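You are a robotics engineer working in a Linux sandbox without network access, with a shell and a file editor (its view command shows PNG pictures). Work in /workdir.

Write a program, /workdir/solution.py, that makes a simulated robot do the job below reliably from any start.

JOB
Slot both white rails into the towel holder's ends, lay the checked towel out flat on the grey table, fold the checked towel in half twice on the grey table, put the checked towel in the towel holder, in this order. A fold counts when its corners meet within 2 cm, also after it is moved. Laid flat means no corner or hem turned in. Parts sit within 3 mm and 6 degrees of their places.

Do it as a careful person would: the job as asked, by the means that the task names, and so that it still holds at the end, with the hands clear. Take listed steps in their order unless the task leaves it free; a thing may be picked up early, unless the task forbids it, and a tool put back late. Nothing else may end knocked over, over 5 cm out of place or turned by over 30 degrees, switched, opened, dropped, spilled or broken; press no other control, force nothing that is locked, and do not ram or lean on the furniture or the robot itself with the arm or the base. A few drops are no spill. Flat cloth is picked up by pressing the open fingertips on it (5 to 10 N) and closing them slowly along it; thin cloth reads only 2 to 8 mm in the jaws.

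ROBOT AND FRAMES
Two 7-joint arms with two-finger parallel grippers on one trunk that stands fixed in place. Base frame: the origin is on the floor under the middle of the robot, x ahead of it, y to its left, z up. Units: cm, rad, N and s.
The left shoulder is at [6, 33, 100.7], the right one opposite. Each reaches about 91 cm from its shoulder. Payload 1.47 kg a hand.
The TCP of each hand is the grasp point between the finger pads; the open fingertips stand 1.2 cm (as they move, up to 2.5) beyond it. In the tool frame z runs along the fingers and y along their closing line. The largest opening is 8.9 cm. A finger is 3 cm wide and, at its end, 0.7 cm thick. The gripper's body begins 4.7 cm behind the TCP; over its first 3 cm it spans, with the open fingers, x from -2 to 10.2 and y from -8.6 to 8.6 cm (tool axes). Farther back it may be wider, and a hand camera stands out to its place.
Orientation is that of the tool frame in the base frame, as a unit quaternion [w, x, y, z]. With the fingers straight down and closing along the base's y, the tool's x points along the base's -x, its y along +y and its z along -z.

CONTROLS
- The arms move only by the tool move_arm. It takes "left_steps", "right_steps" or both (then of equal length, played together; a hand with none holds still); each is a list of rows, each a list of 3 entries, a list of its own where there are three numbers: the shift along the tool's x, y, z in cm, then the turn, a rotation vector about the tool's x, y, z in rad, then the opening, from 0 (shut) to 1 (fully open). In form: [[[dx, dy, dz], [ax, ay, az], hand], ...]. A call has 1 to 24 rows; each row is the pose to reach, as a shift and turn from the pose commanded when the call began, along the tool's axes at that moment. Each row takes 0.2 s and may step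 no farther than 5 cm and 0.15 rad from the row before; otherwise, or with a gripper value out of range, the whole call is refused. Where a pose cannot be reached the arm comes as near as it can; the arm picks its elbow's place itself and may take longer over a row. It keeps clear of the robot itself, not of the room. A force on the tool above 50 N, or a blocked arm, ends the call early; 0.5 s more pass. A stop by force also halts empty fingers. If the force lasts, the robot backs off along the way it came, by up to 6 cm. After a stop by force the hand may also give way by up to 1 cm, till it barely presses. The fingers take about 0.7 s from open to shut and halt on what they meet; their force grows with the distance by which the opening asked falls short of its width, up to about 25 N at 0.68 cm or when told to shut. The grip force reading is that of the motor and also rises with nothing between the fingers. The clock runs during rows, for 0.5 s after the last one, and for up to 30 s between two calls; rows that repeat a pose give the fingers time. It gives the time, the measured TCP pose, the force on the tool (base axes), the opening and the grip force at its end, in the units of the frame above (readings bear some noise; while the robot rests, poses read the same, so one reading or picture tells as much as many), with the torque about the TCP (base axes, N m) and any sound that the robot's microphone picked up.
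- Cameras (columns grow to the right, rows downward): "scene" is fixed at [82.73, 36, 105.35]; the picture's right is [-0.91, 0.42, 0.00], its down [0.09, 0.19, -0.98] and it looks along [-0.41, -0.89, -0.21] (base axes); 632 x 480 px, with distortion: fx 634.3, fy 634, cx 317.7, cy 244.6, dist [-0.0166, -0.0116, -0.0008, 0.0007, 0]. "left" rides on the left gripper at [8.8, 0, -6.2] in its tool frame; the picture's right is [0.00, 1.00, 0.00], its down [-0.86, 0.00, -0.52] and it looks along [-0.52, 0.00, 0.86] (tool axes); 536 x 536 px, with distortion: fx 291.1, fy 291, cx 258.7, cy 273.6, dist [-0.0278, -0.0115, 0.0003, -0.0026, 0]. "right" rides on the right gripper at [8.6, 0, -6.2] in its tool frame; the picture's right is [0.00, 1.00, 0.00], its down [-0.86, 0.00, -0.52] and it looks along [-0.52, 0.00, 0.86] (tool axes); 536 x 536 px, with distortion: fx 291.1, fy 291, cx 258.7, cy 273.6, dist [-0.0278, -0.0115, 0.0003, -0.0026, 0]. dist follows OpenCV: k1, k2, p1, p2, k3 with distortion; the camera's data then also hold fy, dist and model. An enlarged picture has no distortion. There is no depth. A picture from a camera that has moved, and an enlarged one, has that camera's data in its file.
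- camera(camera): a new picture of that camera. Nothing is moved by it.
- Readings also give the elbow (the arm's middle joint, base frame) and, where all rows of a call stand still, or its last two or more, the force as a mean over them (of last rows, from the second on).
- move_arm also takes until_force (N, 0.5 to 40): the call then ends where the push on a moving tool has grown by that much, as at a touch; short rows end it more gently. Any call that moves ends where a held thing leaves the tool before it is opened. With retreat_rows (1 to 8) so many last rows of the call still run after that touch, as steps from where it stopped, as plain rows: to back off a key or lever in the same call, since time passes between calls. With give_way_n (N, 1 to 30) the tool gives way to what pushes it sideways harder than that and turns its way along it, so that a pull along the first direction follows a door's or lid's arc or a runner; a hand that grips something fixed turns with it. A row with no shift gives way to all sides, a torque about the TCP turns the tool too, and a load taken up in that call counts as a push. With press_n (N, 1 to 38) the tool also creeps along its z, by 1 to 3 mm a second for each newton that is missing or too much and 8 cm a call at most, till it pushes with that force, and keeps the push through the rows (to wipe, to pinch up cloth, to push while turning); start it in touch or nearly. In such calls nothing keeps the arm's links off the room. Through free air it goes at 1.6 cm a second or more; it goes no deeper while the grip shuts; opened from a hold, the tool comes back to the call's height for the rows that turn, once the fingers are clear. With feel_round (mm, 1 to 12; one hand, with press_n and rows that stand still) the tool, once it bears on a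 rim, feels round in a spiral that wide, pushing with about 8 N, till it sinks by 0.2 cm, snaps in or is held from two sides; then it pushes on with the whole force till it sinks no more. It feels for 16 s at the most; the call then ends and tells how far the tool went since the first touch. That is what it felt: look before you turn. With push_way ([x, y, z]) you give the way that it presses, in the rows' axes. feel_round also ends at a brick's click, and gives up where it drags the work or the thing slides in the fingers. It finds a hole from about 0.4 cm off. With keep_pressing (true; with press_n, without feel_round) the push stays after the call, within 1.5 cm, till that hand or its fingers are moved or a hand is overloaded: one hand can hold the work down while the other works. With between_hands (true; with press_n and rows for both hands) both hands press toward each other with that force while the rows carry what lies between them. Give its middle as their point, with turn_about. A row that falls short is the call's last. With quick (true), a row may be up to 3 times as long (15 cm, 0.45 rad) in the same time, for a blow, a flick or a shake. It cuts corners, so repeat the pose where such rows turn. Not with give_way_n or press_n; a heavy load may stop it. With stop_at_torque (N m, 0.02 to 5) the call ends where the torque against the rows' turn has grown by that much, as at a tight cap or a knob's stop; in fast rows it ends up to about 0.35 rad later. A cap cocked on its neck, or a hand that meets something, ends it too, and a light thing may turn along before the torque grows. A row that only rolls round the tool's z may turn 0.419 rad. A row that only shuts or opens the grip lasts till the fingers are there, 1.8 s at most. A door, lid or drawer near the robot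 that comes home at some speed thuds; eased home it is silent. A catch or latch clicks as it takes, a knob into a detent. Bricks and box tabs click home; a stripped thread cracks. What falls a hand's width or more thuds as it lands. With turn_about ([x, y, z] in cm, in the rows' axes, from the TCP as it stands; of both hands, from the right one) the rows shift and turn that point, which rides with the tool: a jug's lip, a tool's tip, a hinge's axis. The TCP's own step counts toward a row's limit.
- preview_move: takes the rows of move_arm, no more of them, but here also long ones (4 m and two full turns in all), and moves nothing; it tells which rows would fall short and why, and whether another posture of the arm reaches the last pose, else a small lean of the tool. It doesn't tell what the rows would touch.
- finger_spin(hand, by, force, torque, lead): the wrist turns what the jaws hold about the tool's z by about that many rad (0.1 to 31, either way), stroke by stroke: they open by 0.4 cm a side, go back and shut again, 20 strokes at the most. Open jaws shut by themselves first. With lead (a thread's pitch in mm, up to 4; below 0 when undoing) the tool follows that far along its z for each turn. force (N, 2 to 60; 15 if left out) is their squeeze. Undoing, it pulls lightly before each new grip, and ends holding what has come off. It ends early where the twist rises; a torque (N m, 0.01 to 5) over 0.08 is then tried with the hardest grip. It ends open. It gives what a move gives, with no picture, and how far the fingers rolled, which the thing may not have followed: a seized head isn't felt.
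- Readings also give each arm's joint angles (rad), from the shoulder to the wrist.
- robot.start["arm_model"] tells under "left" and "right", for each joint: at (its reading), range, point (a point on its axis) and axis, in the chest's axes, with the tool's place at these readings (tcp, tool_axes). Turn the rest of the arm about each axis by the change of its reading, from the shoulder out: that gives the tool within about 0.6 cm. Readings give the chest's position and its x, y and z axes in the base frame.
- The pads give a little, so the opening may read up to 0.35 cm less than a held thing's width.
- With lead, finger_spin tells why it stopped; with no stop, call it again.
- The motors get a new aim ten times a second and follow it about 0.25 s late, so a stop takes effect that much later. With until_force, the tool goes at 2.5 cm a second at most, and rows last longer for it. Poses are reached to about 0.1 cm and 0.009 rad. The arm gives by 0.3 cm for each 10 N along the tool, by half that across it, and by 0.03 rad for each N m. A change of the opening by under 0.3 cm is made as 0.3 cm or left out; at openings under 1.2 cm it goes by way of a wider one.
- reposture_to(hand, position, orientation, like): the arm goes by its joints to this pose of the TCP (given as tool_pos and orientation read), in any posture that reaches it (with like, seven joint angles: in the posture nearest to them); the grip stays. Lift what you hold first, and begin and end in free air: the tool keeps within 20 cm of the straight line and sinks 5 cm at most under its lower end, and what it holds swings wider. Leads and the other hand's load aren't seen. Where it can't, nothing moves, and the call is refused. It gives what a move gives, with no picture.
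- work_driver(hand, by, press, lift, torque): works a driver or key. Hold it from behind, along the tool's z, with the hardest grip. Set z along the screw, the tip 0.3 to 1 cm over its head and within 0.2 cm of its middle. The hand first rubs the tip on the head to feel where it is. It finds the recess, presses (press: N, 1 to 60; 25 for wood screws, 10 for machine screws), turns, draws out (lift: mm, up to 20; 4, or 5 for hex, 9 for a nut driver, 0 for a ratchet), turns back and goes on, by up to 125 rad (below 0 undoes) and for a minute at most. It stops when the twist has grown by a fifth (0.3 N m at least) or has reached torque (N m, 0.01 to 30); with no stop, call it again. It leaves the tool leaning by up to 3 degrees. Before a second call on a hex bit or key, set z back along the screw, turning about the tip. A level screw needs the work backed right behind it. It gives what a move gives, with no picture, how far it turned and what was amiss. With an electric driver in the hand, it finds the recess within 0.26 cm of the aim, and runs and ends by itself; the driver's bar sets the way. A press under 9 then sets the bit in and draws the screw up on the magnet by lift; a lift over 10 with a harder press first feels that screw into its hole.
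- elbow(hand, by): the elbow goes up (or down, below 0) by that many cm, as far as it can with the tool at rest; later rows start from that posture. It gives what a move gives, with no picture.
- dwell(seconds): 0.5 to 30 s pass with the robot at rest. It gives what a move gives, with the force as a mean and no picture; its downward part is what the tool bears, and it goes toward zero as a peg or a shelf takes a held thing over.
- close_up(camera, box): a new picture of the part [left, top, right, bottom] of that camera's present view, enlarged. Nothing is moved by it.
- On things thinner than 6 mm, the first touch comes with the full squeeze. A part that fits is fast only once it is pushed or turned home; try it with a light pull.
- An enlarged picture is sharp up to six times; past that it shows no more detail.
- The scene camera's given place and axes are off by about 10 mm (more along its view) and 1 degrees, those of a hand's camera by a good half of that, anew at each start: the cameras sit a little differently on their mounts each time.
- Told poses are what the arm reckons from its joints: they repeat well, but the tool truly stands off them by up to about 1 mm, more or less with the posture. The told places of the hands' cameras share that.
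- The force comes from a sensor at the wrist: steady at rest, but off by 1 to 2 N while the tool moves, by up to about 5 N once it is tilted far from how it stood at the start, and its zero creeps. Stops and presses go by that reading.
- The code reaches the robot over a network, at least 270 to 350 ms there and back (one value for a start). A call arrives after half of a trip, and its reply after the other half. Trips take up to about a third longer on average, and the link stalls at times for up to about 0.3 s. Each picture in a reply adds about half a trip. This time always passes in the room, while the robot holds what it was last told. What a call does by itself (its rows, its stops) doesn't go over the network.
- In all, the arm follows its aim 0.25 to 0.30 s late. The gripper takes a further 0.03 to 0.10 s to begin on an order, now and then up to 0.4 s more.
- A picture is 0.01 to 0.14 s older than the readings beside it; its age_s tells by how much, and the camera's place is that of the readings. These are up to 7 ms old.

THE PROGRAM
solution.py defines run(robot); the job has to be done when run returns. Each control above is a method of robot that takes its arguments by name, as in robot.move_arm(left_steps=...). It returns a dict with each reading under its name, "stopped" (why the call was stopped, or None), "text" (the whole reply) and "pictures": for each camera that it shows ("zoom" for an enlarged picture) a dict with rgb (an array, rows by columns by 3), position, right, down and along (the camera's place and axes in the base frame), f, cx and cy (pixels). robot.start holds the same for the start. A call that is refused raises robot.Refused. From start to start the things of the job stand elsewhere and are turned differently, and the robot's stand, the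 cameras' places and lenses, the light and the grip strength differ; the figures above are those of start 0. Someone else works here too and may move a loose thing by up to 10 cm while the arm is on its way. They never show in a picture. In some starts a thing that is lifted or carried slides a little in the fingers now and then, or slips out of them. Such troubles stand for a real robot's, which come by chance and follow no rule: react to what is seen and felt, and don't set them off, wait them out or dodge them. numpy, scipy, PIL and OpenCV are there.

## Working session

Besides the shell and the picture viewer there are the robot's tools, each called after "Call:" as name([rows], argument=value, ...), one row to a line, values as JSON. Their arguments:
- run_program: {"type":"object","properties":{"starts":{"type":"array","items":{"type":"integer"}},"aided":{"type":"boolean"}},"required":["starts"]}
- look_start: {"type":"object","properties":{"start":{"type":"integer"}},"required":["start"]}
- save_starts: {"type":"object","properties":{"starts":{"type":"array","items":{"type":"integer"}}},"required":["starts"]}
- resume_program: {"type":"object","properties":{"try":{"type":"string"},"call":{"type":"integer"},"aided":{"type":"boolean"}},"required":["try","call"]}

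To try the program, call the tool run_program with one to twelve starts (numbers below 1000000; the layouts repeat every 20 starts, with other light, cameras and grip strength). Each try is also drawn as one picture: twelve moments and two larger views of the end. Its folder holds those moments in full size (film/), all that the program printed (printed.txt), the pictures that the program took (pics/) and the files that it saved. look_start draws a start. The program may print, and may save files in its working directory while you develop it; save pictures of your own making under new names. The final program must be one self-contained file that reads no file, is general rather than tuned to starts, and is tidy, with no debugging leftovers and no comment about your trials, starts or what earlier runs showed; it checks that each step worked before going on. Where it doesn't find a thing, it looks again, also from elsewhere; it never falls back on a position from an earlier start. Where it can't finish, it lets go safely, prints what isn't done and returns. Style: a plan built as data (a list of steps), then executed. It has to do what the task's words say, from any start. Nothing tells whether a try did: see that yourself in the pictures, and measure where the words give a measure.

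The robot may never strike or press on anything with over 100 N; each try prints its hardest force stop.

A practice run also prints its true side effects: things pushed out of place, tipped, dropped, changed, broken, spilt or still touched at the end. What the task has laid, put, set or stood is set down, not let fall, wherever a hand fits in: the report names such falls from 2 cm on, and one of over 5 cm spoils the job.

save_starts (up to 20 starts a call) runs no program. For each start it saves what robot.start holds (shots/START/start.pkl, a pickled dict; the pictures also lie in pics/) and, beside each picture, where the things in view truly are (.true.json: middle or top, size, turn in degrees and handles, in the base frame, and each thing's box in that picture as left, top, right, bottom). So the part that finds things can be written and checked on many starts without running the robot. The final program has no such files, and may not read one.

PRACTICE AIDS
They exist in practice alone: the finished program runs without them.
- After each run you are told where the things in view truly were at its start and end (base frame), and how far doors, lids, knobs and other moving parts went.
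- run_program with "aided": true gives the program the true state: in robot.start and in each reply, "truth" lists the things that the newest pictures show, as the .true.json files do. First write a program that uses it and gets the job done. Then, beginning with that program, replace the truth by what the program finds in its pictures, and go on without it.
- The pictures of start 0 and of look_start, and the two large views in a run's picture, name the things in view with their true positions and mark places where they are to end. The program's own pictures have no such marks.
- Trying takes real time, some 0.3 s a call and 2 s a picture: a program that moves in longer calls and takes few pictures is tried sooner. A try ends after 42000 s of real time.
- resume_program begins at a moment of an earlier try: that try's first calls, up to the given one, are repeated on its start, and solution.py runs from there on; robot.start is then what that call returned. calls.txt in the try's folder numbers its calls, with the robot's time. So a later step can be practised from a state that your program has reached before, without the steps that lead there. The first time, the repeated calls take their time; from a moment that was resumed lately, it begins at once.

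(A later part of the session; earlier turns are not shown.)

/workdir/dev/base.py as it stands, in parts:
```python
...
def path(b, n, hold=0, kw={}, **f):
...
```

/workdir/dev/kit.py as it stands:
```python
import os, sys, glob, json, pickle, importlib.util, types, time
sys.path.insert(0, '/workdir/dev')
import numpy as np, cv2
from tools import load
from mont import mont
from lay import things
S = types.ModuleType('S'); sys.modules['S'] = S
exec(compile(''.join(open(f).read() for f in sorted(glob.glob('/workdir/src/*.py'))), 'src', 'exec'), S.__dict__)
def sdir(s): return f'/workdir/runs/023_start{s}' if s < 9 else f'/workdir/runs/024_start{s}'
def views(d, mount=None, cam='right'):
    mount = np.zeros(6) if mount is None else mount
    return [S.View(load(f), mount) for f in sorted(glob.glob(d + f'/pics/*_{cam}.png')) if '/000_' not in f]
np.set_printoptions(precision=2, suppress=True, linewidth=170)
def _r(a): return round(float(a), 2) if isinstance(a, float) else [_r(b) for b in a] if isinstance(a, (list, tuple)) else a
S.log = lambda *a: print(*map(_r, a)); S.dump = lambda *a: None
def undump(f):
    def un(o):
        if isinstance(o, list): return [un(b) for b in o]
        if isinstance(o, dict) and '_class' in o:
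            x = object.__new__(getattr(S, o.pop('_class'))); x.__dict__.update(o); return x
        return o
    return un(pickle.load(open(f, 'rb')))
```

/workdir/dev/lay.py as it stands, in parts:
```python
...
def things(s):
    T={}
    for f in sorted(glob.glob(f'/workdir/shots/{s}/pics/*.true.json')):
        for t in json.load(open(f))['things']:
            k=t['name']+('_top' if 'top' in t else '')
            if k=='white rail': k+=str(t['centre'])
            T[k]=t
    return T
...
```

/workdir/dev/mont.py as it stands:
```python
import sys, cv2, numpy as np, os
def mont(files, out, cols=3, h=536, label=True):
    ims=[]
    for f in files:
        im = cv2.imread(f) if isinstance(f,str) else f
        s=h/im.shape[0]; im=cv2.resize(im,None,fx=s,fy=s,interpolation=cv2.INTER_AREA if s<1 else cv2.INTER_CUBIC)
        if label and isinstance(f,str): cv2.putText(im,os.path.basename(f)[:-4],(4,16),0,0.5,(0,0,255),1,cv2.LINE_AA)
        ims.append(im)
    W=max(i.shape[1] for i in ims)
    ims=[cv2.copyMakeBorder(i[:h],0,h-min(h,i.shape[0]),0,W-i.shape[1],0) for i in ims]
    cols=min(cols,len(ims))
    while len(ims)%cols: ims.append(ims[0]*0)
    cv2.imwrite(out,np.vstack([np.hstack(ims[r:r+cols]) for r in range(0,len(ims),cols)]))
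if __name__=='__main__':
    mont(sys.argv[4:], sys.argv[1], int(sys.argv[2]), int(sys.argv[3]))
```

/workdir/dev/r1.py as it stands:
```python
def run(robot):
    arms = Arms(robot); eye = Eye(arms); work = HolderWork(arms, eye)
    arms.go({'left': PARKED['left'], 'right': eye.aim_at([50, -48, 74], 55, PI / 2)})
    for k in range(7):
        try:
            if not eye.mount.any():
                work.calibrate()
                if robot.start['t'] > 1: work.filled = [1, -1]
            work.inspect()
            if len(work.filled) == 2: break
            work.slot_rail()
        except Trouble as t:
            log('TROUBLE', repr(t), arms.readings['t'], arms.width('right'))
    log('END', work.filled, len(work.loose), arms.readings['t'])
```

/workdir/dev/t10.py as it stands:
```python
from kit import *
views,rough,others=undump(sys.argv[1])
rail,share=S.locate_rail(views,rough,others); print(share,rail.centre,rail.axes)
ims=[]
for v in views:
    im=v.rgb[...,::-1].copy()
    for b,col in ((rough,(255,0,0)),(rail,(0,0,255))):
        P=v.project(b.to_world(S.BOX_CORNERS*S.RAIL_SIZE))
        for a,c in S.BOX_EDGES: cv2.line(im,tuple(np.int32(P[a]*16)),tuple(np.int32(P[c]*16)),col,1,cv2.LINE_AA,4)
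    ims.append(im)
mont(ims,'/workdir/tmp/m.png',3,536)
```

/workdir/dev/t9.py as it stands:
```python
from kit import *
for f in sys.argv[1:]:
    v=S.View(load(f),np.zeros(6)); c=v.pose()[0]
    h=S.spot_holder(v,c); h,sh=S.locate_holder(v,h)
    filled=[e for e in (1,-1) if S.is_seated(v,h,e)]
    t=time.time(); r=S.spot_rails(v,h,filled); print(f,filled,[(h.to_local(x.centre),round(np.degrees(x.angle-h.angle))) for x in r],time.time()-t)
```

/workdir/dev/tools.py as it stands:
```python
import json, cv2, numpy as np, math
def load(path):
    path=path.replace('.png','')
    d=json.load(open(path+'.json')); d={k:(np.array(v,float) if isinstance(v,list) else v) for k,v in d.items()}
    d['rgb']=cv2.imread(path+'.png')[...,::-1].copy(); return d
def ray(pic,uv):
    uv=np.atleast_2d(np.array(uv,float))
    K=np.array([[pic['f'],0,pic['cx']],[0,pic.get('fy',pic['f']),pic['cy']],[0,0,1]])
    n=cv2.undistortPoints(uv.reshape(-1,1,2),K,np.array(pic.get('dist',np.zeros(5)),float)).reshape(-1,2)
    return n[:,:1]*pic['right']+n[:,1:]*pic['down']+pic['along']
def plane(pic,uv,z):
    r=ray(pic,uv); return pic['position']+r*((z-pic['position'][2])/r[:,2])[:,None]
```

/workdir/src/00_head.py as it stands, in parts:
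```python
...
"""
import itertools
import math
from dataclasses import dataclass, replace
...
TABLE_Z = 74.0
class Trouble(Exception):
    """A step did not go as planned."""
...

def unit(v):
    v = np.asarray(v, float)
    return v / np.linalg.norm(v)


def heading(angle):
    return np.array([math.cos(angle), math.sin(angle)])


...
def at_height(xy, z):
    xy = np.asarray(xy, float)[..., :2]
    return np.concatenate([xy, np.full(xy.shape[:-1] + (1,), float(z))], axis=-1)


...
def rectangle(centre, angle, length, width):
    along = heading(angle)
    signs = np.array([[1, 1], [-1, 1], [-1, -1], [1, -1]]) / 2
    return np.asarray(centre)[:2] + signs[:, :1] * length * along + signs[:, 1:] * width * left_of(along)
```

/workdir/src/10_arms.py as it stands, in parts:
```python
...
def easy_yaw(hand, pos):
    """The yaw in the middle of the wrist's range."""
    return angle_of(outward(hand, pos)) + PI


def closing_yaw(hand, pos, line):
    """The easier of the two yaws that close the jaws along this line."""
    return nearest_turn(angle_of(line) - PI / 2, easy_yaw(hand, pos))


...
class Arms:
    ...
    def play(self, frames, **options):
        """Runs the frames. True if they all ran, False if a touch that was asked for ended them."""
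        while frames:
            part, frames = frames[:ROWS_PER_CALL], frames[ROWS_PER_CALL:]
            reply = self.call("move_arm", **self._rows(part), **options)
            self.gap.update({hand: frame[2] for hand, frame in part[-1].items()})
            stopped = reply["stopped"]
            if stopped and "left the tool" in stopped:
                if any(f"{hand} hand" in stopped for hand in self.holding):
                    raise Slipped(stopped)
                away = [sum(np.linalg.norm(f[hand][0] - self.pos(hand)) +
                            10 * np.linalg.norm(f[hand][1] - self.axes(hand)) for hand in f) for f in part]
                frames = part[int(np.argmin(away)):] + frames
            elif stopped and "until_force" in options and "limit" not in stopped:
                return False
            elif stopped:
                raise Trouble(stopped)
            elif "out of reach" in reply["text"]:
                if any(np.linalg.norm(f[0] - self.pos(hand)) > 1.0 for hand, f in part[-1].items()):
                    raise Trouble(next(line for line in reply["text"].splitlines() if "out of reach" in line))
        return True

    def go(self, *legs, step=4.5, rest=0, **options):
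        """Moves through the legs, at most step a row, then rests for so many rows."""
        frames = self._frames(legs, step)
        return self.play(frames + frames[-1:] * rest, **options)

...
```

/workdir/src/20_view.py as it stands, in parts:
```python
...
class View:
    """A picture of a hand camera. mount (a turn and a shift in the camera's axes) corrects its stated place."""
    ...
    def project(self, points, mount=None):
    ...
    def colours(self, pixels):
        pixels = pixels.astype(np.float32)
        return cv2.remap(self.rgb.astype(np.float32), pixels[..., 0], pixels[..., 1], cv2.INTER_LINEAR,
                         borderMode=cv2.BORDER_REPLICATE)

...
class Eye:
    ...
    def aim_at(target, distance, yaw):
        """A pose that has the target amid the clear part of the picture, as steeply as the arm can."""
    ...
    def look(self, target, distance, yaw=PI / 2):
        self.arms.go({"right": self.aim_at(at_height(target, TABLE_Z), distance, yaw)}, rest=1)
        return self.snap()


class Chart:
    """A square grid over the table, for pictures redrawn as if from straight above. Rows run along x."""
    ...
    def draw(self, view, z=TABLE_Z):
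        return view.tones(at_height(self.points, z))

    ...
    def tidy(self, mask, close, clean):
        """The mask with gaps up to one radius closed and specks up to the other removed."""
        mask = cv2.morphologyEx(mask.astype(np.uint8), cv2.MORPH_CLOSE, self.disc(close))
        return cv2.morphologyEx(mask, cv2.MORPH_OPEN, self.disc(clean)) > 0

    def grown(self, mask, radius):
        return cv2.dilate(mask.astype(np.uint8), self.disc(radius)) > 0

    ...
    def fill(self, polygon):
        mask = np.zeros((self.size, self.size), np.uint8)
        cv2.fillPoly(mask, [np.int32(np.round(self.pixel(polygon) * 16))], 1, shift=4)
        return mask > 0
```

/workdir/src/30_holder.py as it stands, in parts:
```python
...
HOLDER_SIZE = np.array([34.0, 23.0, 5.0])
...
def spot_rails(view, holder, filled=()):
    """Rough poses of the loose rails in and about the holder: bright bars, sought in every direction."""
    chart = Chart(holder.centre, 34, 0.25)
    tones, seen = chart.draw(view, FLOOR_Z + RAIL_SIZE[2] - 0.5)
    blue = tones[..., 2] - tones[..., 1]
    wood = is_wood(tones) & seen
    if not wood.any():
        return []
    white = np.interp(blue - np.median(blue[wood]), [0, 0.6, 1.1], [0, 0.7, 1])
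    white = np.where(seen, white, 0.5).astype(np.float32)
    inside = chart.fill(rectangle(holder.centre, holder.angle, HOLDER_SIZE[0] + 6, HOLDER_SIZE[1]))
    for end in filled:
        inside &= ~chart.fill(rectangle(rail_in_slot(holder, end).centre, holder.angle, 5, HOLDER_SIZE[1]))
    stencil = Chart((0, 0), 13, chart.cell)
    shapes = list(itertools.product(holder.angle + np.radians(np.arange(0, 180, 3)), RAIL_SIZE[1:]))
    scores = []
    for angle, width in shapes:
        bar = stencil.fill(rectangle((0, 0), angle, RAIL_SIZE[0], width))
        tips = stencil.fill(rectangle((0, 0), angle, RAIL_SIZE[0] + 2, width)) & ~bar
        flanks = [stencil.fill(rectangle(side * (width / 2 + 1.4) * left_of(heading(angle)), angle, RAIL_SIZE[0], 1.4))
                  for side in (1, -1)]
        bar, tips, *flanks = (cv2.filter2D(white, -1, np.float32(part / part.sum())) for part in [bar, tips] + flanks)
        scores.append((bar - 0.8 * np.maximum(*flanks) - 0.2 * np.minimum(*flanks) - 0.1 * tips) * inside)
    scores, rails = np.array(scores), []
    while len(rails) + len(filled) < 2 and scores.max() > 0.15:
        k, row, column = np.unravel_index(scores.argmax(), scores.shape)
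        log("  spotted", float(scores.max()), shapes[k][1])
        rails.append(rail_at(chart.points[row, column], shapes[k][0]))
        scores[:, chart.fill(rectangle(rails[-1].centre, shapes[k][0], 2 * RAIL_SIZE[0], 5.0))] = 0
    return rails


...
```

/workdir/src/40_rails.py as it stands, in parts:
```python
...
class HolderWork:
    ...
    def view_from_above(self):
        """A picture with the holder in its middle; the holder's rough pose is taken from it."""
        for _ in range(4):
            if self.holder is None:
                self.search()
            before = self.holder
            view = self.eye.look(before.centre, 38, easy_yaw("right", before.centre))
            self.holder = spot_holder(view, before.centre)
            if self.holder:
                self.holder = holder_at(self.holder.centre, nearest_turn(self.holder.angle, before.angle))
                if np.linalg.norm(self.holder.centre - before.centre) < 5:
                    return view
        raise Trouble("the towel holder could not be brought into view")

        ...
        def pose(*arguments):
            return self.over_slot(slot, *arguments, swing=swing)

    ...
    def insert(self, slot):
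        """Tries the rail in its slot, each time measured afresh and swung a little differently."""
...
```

View /workdir/tmp/m.png

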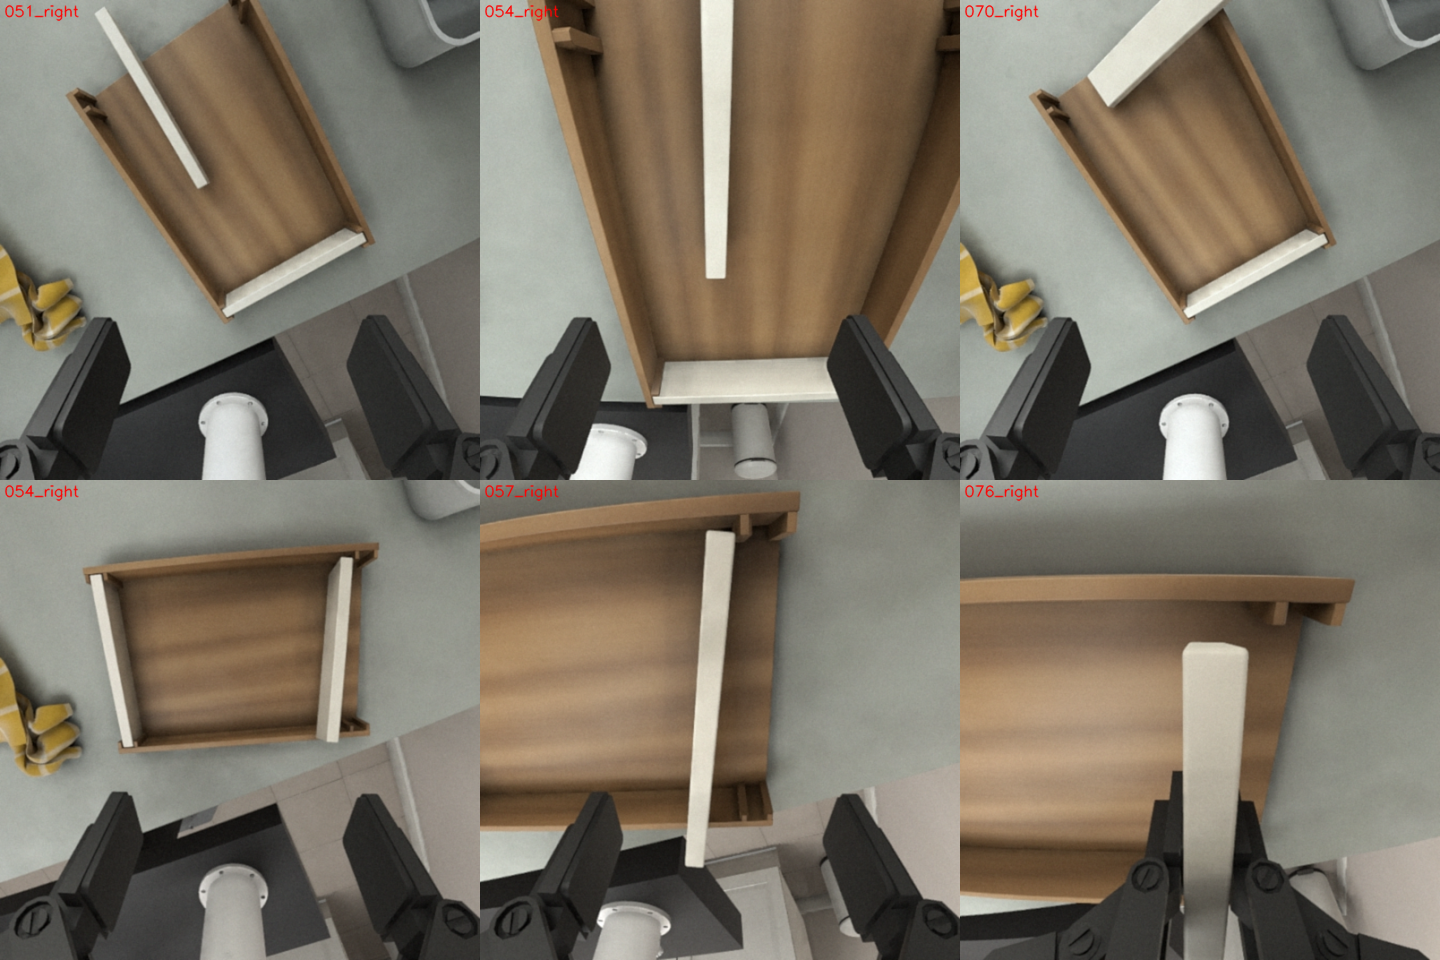

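```bash
cd /workdir; python3 - <<'E'
p='src/30_holder.py'; s=open(p).read()
s=s.replace('''    white = np.interp(blue - np.median(blue[wood]), [0, 0.6, 1.1], [0, 0.7, 1])
    white = np.where(seen, white, 0.5).astype(np.float32)
    inside = chart.fill(rectangle(holder.centre, holder.angle, HOLDER_SIZE[0] + 6, HOLDER_SIZE[1]))
''','''    inside = chart.fill(rectangle(holder.centre, holder.angle, HOLDER_SIZE[0] + 6, HOLDER_SIZE[1]))
    levels = [min(np.median(blue[wood]), -0.2), 0.0, max(np.percentile(blue[inside & seen], 98), 0.2)]
    white = np.where(seen, np.interp(blue, levels, [0, 0.55, 1]), 0.55).astype(np.float32)
''')
s=s.replace("scores.max() > 0.15","scores.max() > 0.2").replace("0.8 * np.maximum(*flanks) - 0.2 * np.minimum(*flanks)","0.85 * np.maximum(*flanks) - 0.15 * np.minimum(*flanks)")
open(p,'w').write(s)
p='src/00_head.py'; s=open(p).read()
s=s.replace('''def unit(v):''','''class OutOfReach(Trouble):
    """An arm has stopped short of its pose."""


def unit(v):''')
open(p,'w').write(s)
p='src/10_arms.py'; s=open(p).read()
s=s.replace('''raise Trouble(next(line''','''raise OutOfReach(next(line''')
open(p,'w').write(s)
p='src/20_view.py'; s=open(p).read()
s=s.replace('''        self.arms.go({"right": self.aim_at(at_height(target, TABLE_Z), distance, yaw)}, rest=1)
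''','''        """A picture of the target, from as near to the chosen pose as the arm comes."""
        with contextlib.suppress(OutOfReach):
            self.arms.go({"right": self.aim_at(at_height(target, TABLE_Z), distance, yaw)}, rest=1)
''')
open(p,'w').write(s)
p='src/00_head.py'; s=open(p).read()
s=s.replace("import itertools\n","import contextlib\nimport itertools\n")
open(p,'w').write(s)
p='src/40_rails.py'; s=open(p).read()
s=s.replace('''            view = self.eye.look(before.centre, 38, easy_yaw("right", before.centre))
''','''            view = self.eye.look(before.centre, 38, closing_yaw("right", before.centre, heading(before.angle)))
''')
open(p,'w').write(s)
E
bash dev/build.sh dev/r1.py; python3 dev/t9.py runs/030_start36/pics/{051,070}_right.png runs/030_start2/pics/054_right.png $(for s in 22 23 44 37; do ls runs/030_start$s/pics/*_right.png | sed -n 7p; done) | grep -v " end"
```

```text
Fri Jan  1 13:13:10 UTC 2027
  spotted 0.66 1.4
  spotted 0.55 1.4
runs/030_start36/pics/051_right.png [] [(array([10.83,  3.31,  2.9 ]), -183), (array([-16.  ,   0.67,   2.9 ]), 90)] 2.2838432788848877
  spotted 0.22 4.2
runs/030_start36/pics/070_right.png [-1] [(array([15.41, -6.19,  2.9 ]), 99)] 1.971806287765503
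  spotted 0.63 1.4
runs/030_start2/pics/054_right.png [1] [(array([-12.34,   0.53,   2.9 ]), 84)] 1.7009222507476807
  spotted 0.46 1.4
  spotted 0.43 1.4
runs/030_start22/pics/017_right.png [] [(array([13.8 , -3.95,  2.9 ]), 0), (array([13.72,  3.17,  2.9 ]), 0)] 2.004817008972168
  spotted 0.75 1.4
  spotted 0.74 1.4
runs/030_start23/pics/017_right.png [] [(array([0.34, 3.77, 2.9 ]), 0), (array([-0.04, -3.58,  2.9 ]), 0)] 2.0799643993377686
  spotted 0.62 1.4
  spotted 0.57 1.4
runs/030_start44/pics/017_right.png [] [(array([ 2.42, -2.94,  2.9 ]), 0), (array([2.53, 3.86, 2.9 ]), 0)] 2.400275230407715
  spotted 0.82 1.4
  spotted 0.75 1.4
runs/030_start37/pics/017_right.png [] [(array([-0.04, -3.5 ,  2.9 ]), 0), (array([0.04, 3.75, 2.9 ]), 0)] 1.9822897911071777
```

Call:
resume_program(try="030_start36", call=55, aided=true)

```text
start 36: the program ran to its end; ended at 215 s after 46 calls; force stops 0; side effects: none; picture: runs/032_start36/film.png
truly, at the start (base frame, cm): towel holder middle [44.7, -53.3, 76.5], turned 93.0 degrees; white rail middle [44.9, -56.9, 76.9], turned -177.0 degrees; white rail middle [44.5, -49.7, 76.9], turned -177.0 degrees; checked towel middle [46.0, -15.2, 76.3], its own corners [[36.2, -16.8, 74.1], [42.9, -24.6, 74.9], [59.2, -6.7, 74.1], [40.2, -18.6, 78.7]], 18% lying open; grey table top [58.5, -28.0, 74.0], turned 90.0 degrees; towel holder top [44.7, -53.3, 74.8], turned 93.0 degrees
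truly, at the end (base frame, cm): towel holder middle [44.8, -53.3, 76.5], turned 93.0 degrees; white rail middle [29.3, -54.1, 76.9], turned 93.0 degrees; white rail middle [60.3, -52.5, 76.9], turned 93.0 degrees; checked towel middle [46.0, -15.2, 76.3], its own corners [[36.2, -16.8, 74.1], [42.9, -24.6, 74.9], [59.2, -6.7, 74.1], [40.2, -18.6, 78.7]], 18% lying open; grey table top [58.5, -28.0, 74.0], turned 90.0 degrees; towel holder top [44.8, -53.3, 74.8], turned 93.0 degrees
```

```bash
cd /workdir; cut -c1-160 runs/032_start36/log.txt | head -50;python3 dev/t10.py $(ls runs/032_start36/*.pkl | head -1) | tail -4
```

```text
  spotted 0.59 1.4
  spotted 0.3 4.2
calibrated [-0.    0.    0.01 -0.26 -0.28  0.88] [0.82, 0.86, 0.45] [ 44.87 -53.46  74.  ] 3.01
  end 1 0.93 0.81476986 0.4715328 0.25 [-1.62  1.14  0.  ] 6.58
  end -1 1.0 0.7846132 0.4715328 0.81 [ 0.03 -0.07  0.  ] 0.13
  spotted 0.27 4.2
inspect 0.6 [ 44.86 -53.48  74.  ] [-1] [array([15.2 , -6.06,  2.9 ])]
  guess 0.26 [14.3  -5.88  2.86] [0.22 0.06 0.97]
  guess 0.43 [14.05 -6.02  4.37] [-0.13 -0.01  0.99]
  guess 0.53 [14.02 -5.95  4.16] [0.29 0.04 0.96]
  guess 0.38 [14.37 -5.94  3.44] [-0.03  0.02  1.  ]
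  guess 0.19 [14.32 -5.65  3.05] [0.17 0.12 0.98]
  guess 0.45 [13.52 -6.27  5.69] [-0.04  0.01  1.  ]
  guess 0.76 [14.72 -5.36  4.51] [ 0.28 -0.96 -0.  ]
  guess 0.95 [14.72 -5.37  4.52] [ 0.28 -0.96 -0.  ]
near [1.0, 0.92] [0.01 0.07 0.01] [-0.05  0.09  0.  ]
held [0.95, 1.0] [-0.07  0.09  0.16] [-0.   -0.46  0.  ] [-0.06  0.09  0.06]
in 0.0 [ 0.03  0.07 -0.06] [-0.4  0.2  0.2] [-0.06, -0.05, 0.02]
home [-0.01 -0.07  0.04] [-0.1  0.2  0.3]
  end -1 1.0 0.7844969 0.46253905 0.84 [ 0.02 -0.17  0.  ] 0.1
  end 1 1.0 0.6430782 0.46253905 0.88 [-0.02 -0.08  0.  ] -0.09
inspect 0.73 [ 44.76 -53.47  74.  ] [-1, 1] []
END [-1, 1] 0 214.8
  guess 0.95 [14.72 -5.37  4.52] [ 0.28 -0.96 -0.  ]
0.950354609929078 [ 59.84 -58.07  78.52] [[ 0.09  0.02  1.  ]
 [-0.96 -0.28  0.09]
 [ 0.28 -0.96 -0.  ]]
```

Call:
resume_program(try="030_start2", call=41, aided=true)

```text
start 2: the program ran to its end; ended at 180 s after 48 calls; force stops 0; side effects: none; picture: runs/033_start2/film.png
truly, at the start (base frame, cm): towel holder middle [44.4, -49.7, 76.5], turned 161.0 degrees; white rail middle [47.8, -50.8, 76.9], turned -109.0 degrees; white rail middle [40.9, -48.6, 76.9], turned -109.0 degrees; checked towel middle [51.0, -15.1, 76.3], its own corners [[41.2, -16.8, 74.1], [47.9, -24.6, 74.9], [64.2, -6.7, 74.1], [45.2, -18.6, 78.7]], 18% lying open; grey table top [63.5, -28.0, 74.0], turned 90.0 degrees; towel holder top [44.4, -49.7, 74.8], turned 161.0 degrees; laundry tub middle [73.4, 18.7, 78.2], turned -100.0 degrees
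truly, at the end (base frame, cm): towel holder middle [44.4, -49.8, 76.5], turned 162.0 degrees; white rail middle [49.3, -35.0, 76.9], turned -18.0 degrees; white rail middle [39.4, -64.5, 76.9], turned -18.0 degrees; checked towel middle [51.0, -15.1, 76.3], its own corners [[41.2, -16.8, 74.1], [47.9, -24.6, 74.9], [64.2, -6.7, 74.1], [45.2, -18.6, 78.7]], 18% lying open; grey table top [63.5, -28.0, 74.0], turned 90.0 degrees; towel holder top [44.4, -49.8, 74.8], turned 162.0 degrees
```

```bash
cd /workdir; cut -c1-160 runs/033_start2/log.txt | head -50
```

```text
  spotted 0.65 1.4
  spotted 0.32 1.4
calibrated [ 0.   -0.01 -0.01 -0.39 -0.28 -0.14] [0.88, 0.43, 0.73] [ 44.45 -49.76  74.  ] 71.39
  end 1 0.95 0.5768861 0.46383116 0.95 [ 0.02 -0.03  0.  ] 0.2
  end -1 0.18 0.45986658 0.46383116 0.12 [-0.17 -0.28  0.  ] 0.53
  spotted 0.63 1.4
inspect 0.76 [ 44.44 -49.77  74.  ] [1] [array([-12.33,   0.6 ,   2.9 ])]
  guess 1.0 [-11.86   0.56   5.11] [-0.2  -0.02  0.98]
near [0.93, 0.94] [-0.41  0.03  0.  ] [-0.02  0.09  0.  ]
TROUBLE Slipped('stopped in row 6 (right hand): the held thing left the tool; the commanded pose is now the measured one') 139.5 2.61
  end 1 0.95 0.56786585 0.45793742 0.95 [ 0.02 -0.05  0.  ] 0.12
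  spotted 0.62 1.4
inspect 0.76 [ 44.45 -49.81  74.  ] [1] [array([-12.33,   0.6 ,   2.9 ])]
  guess 1.0 [-11.75   0.8    5.14] [-0.21 -0.01  0.98]
near [0.93, 0.96] [-0.39  0.01 -0.  ] [-0.01  0.08  0.  ]
held [0.84, 0.92] [ 0.06 -0.05 -0.02] [ 0.   -0.23  0.  ] [ 0.01  0.07 -0.01]
in 0.0 [-0.03 -0.04  0.02] [-0.5  0.1 -0.7] [-0.03, -0.1, 0.0]
home [-0.01 -0.03  0.06] [-0.4  0.6  0.2]
  end 1 0.98 0.5780064 0.45075476 0.9 [-0.   -0.05  0.  ] 0.14
  end -1 1.0 0.6899578 0.45075476 0.91 [0.04 0.03 0.  ] 0.02
inspect 0.65 [ 44.46 -49.85  74.  ] [1, -1] []
END [1, -1] 0 179.3
```

View /workdir/runs/032_start36/film.png

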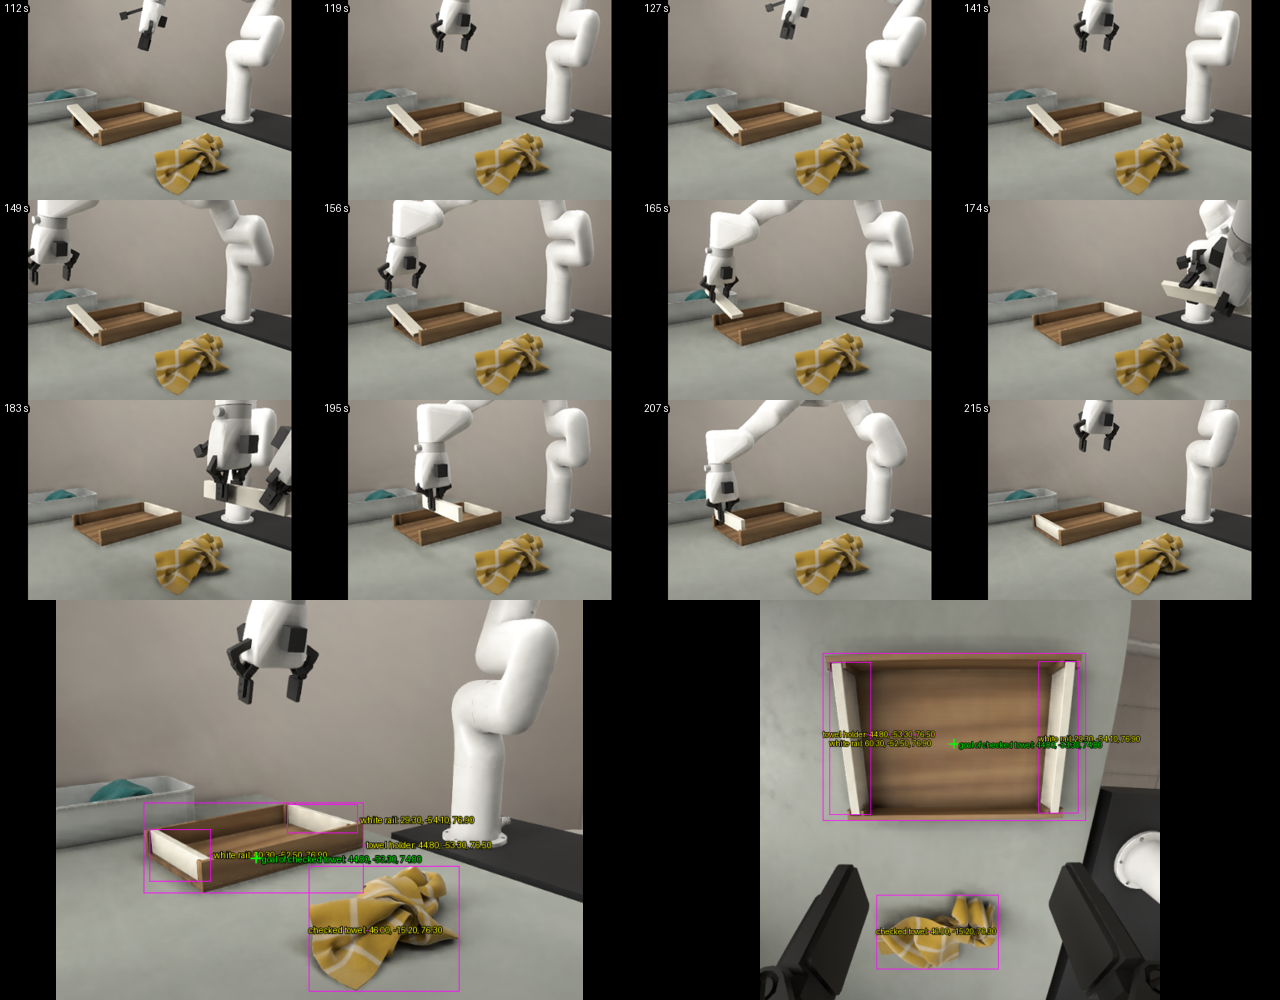

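```bash
cd /workdir; ls runs/023_start0/pics/*.png; cat dev/s1.py; python3 - <<'E'
import sys; sys.path.insert(0,'dev')
from kit import *
ims=[]
for s in range(20):
    f=sorted(glob.glob(sdir(s)+'/pics/*_right.png'))[-1]
    im=cv2.imread(f)[:420]; cv2.putText(im,str(s),(5,25),0,.9,(0,0,255),2); ims.append(im)
mont(ims,'tmp/m.png',5,250)
E
```

```text
runs/023_start0/pics/000_left.png
runs/023_start0/pics/000_right.png
runs/023_start0/pics/000_scene.png
runs/023_start0/pics/004_right.png
runs/023_start0/pics/006_right.png
runs/023_start0/pics/009_right.png
runs/023_start0/pics/011_right.png
runs/023_start0/pics/012_scene.png
runs/023_start0/pics/016_right.png
def truth(reply, name):
    return [t for t in reply['truth'] if t['name'] == name and 'centre' in t]
def run(robot):
    arms = Arms(robot); eye = Eye(arms)
    arms.go({'left': Aim([28, 38, 108], PI, FULL_GAP), 'right': eye.aim_at([48, -45, 74], 50, PI / 2)}, rest=1)
    r = arms.call('camera', camera='right')
    H = truth(r, 'towel holder')[0]; c = np.array(H['centre']); e = easy_yaw('right', c)
    for yaw, d in ((e - PI / 2, 34), (e, 40), (e + PI / 2, 30)):
        eye.look(c, d, yaw)
    eye.look([48, c[1] + 38], 55)
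```

View /workdir/tmp/m.png

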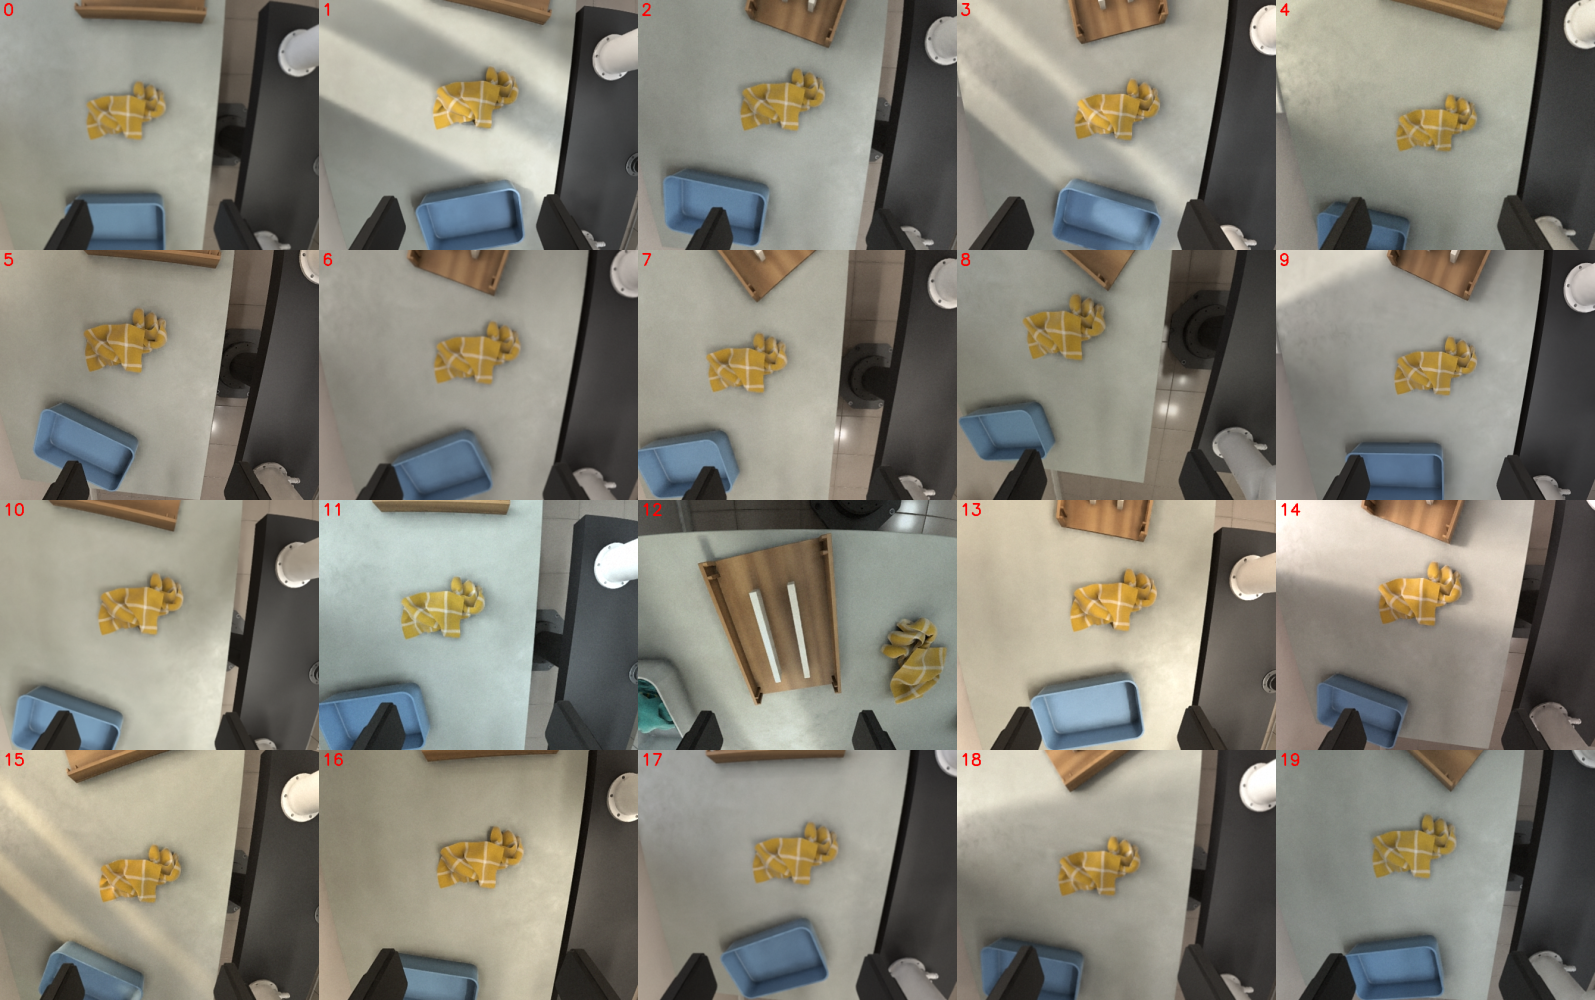

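```bash
cd /workdir; for r in 006 007 008 011 015 018; do echo $r $(ls runs/${r}_start4/pics/*.png | xargs -n1 basename | sed 's/.png//' | tr '\n' ' '); done; python3 dev/mont.py tmp/m.png 4 380 $(ls runs/006_start4/pics/*right.png | sed -n '2p;4p') $(ls runs/006_start4/pics/*scene.png | tail -2)  $(ls runs/007_start4/pics/*right.png | sed -n '2p;$p') $(ls runs/011_start4/pics/*right.png | tail -1) $(ls runs/018_start4/pics/*right.png | tail -1)
```

```text
006 023_right 025_right 029_right 032_scene 034_scene 037_scene 038_right 039_left
007 045_right 047_right 055_scene 057_scene 061_scene 062_right 063_left 071_right
008 073_right 074_right 082_right 083_left 088_scene 093_scene 094_right 100_right 107_scene 108_right 118_right
011 122_right 123_right 132_scene 136_scene 142_right 150_scene 154_scene 159_right
015 145_right 146_right 155_scene 157_scene 160_scene 165_right 175_scene 177_scene 180_scene 185_right
018 168_right 169_right 176_zoom 178_zoom 180_zoom 181_scene 183_scene 185_scene 188_scene 191_scene 196_right
```

View /workdir/tmp/m.png

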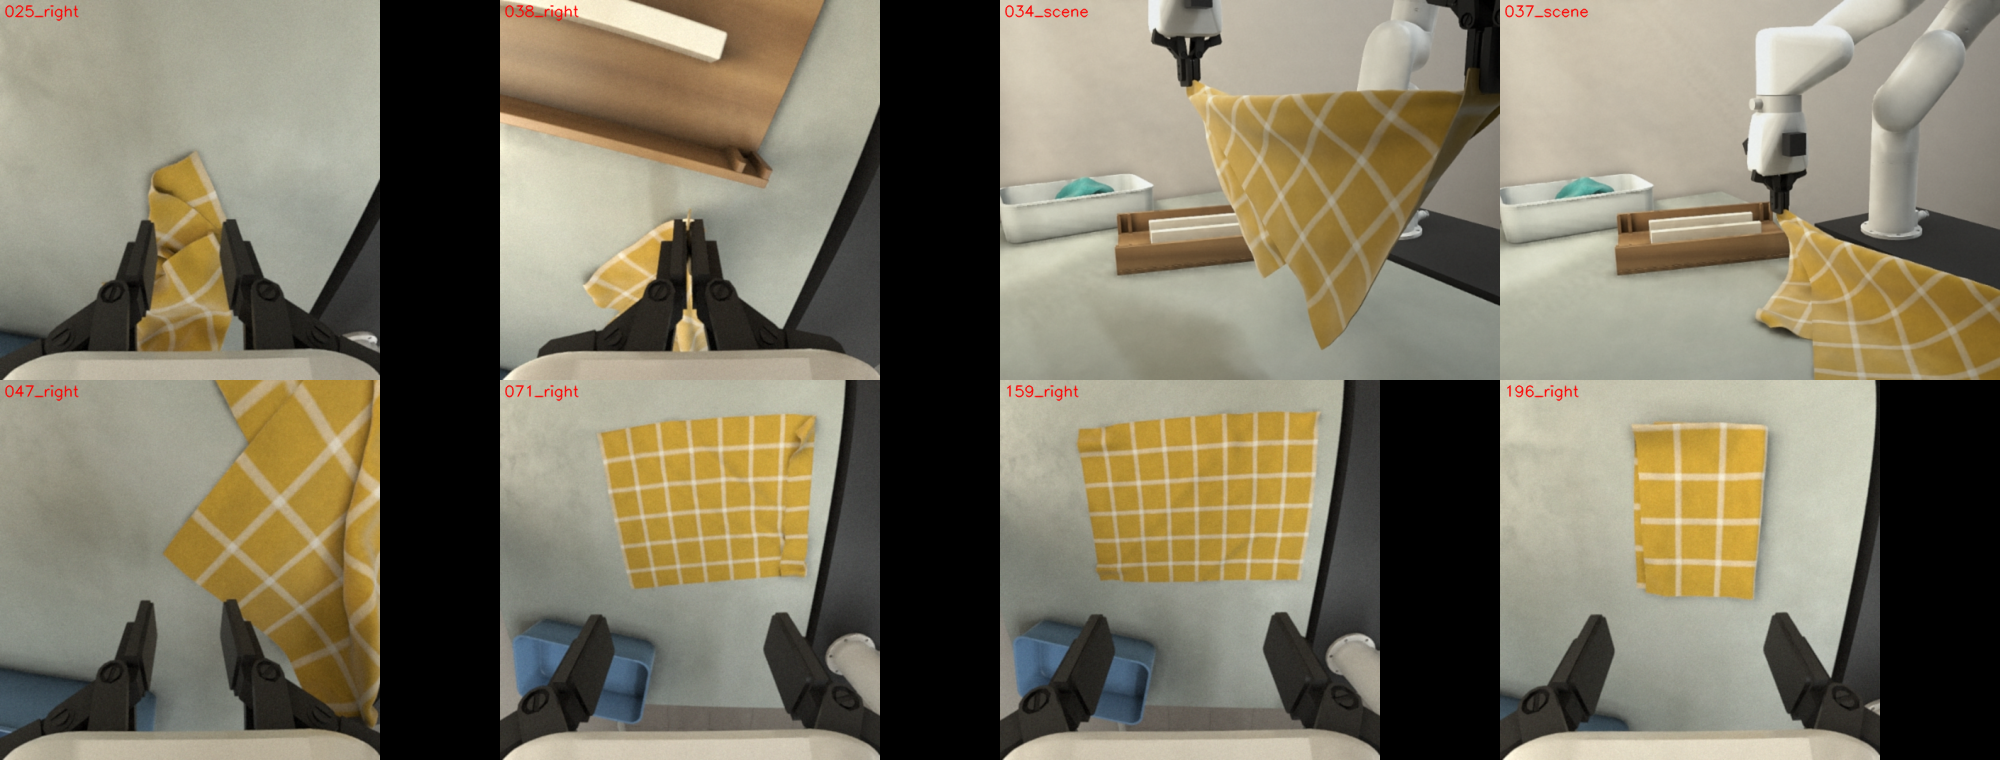

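```bash
cd /workdir; python3 - <<'E'
import sys; sys.path.insert(0,'dev')
from kit import *
f='runs/011_start4/pics/159_right.png'
v=S.View(load(f),np.zeros(6))
ch=S.Chart((48,-3),28,0.08)
t,seen=ch.draw(v,74.2)
im=v.colours(v.project(S.at_height(ch.points,74.2)))[...,::-1].astype(np.uint8)
a=np.clip((t[...,0]+t[...,1])*500+60,0,255).astype(np.uint8)
mont([im,cv2.cvtColor(a,8)],'tmp/m.png',2,700)
for s in list(range(12))+list(range(13,20)):
    v=views(sdir(s))[-1]; T=things(s)['checked towel']; ch=S.Chart(T['centre'],16,0.1); t,seen=ch.draw(v,76)
    y=(t[...,1]>0.33); c=ch.tidy(y,0.8,0.3); st=S.ndimage.binary_erosion(c&~ch.grown(y,0.15),iterations=1)
    ring=ch.grown(c,3)&~ch.grown(c,1.5)
    print(s,'yellow',np.median(t[y],0),'stripe',np.median(t[st],0) if st.any() else None,'ring',np.median(t[ring],0),np.percentile(t[ring][:,:2].sum(1),[2,98]))
E
```

```text
0 yellow [ 0.22  0.67 -0.15] stripe [0.12 0.2  0.01] ring [0.   0.01 0.01] [-0.01  0.03]
1 yellow [ 0.21  0.72 -0.26] stripe [0.11 0.17 0.  ] ring [0.   0.   0.06] [-0.04  0.03]
2 yellow [ 0.22  0.71 -0.12] stripe [0.12 0.17 0.08] ring [-0.   -0.    0.05] [-0.02  0.02]
3 yellow [ 0.21  0.72 -0.21] stripe [ 0.11  0.17 -0.01] ring [-0.01 -0.01 -0.07] [-0.06  0.03]
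4 yellow [ 0.2   0.7  -0.27] stripe [ 0.11  0.17 -0.12] ring [-0.01 -0.01 -0.1 ] [-0.07  0.02]
5 yellow [ 0.23  0.71 -0.21] stripe [0.11 0.17 0.01] ring [-0.   -0.   -0.02] [-0.03  0.03]
6 yellow [ 0.22  0.71 -0.17] stripe [ 0.12  0.19 -0.02] ring [-0.  0. -0.] [-0.01  0.02]
7 yellow [ 0.21  0.69 -0.19] stripe [ 0.12  0.18 -0.01] ring [-0.    0.   -0.02] [-0.01  0.02]
8 yellow [ 0.22  0.69 -0.18] stripe [ 0.12  0.18 -0.01] ring [ 0.    0.   -0.04] [-0.02  0.51]
9 yellow [ 0.22  0.73 -0.19] stripe [0.11 0.17 0.  ] ring [-0.01 -0.   -0.01] [-0.03  0.02]
10 yellow [ 0.22  0.71 -0.16] stripe [0.11 0.17 0.04] ring [-0.   -0.    0.01] [-0.02  0.02]
11 yellow [ 0.21  0.7  -0.21] stripe [ 0.11  0.17 -0.03] ring [-0.    0.   -0.03] [-0.02  0.02]
13 yellow [ 0.21  0.74 -0.18] stripe [0.11 0.17 0.05] ring [-0.  0. -0.] [-0.02  0.03]
14 yellow [ 0.22  0.71 -0.27] stripe [ 0.11  0.17 -0.07] ring [ 0.    0.01 -0.12] [-0.01  0.13]
15 yellow [ 0.21  0.73 -0.26] stripe [ 0.11  0.17 -0.1 ] ring [-0.  -0.  -0.1] [-0.04  0.05]
16 yellow [ 0.22  0.74 -0.08] stripe [0.11 0.17 0.14] ring [-0.   -0.01  0.11] [-0.03  0.02]
17 yellow [ 0.22  0.71 -0.18] stripe [ 0.12  0.19 -0.01] ring [ 0.    0.01 -0.01] [-0.01  0.03]
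18 yellow [ 0.22  0.7  -0.31] stripe [ 0.12  0.19 -0.14] ring [-0.    0.   -0.14] [-0.02  0.02]
19 yellow [ 0.21  0.71 -0.1 ] stripe [0.12 0.17 0.09] ring [-0.   -0.    0.05] [-0.02  0.02]
```

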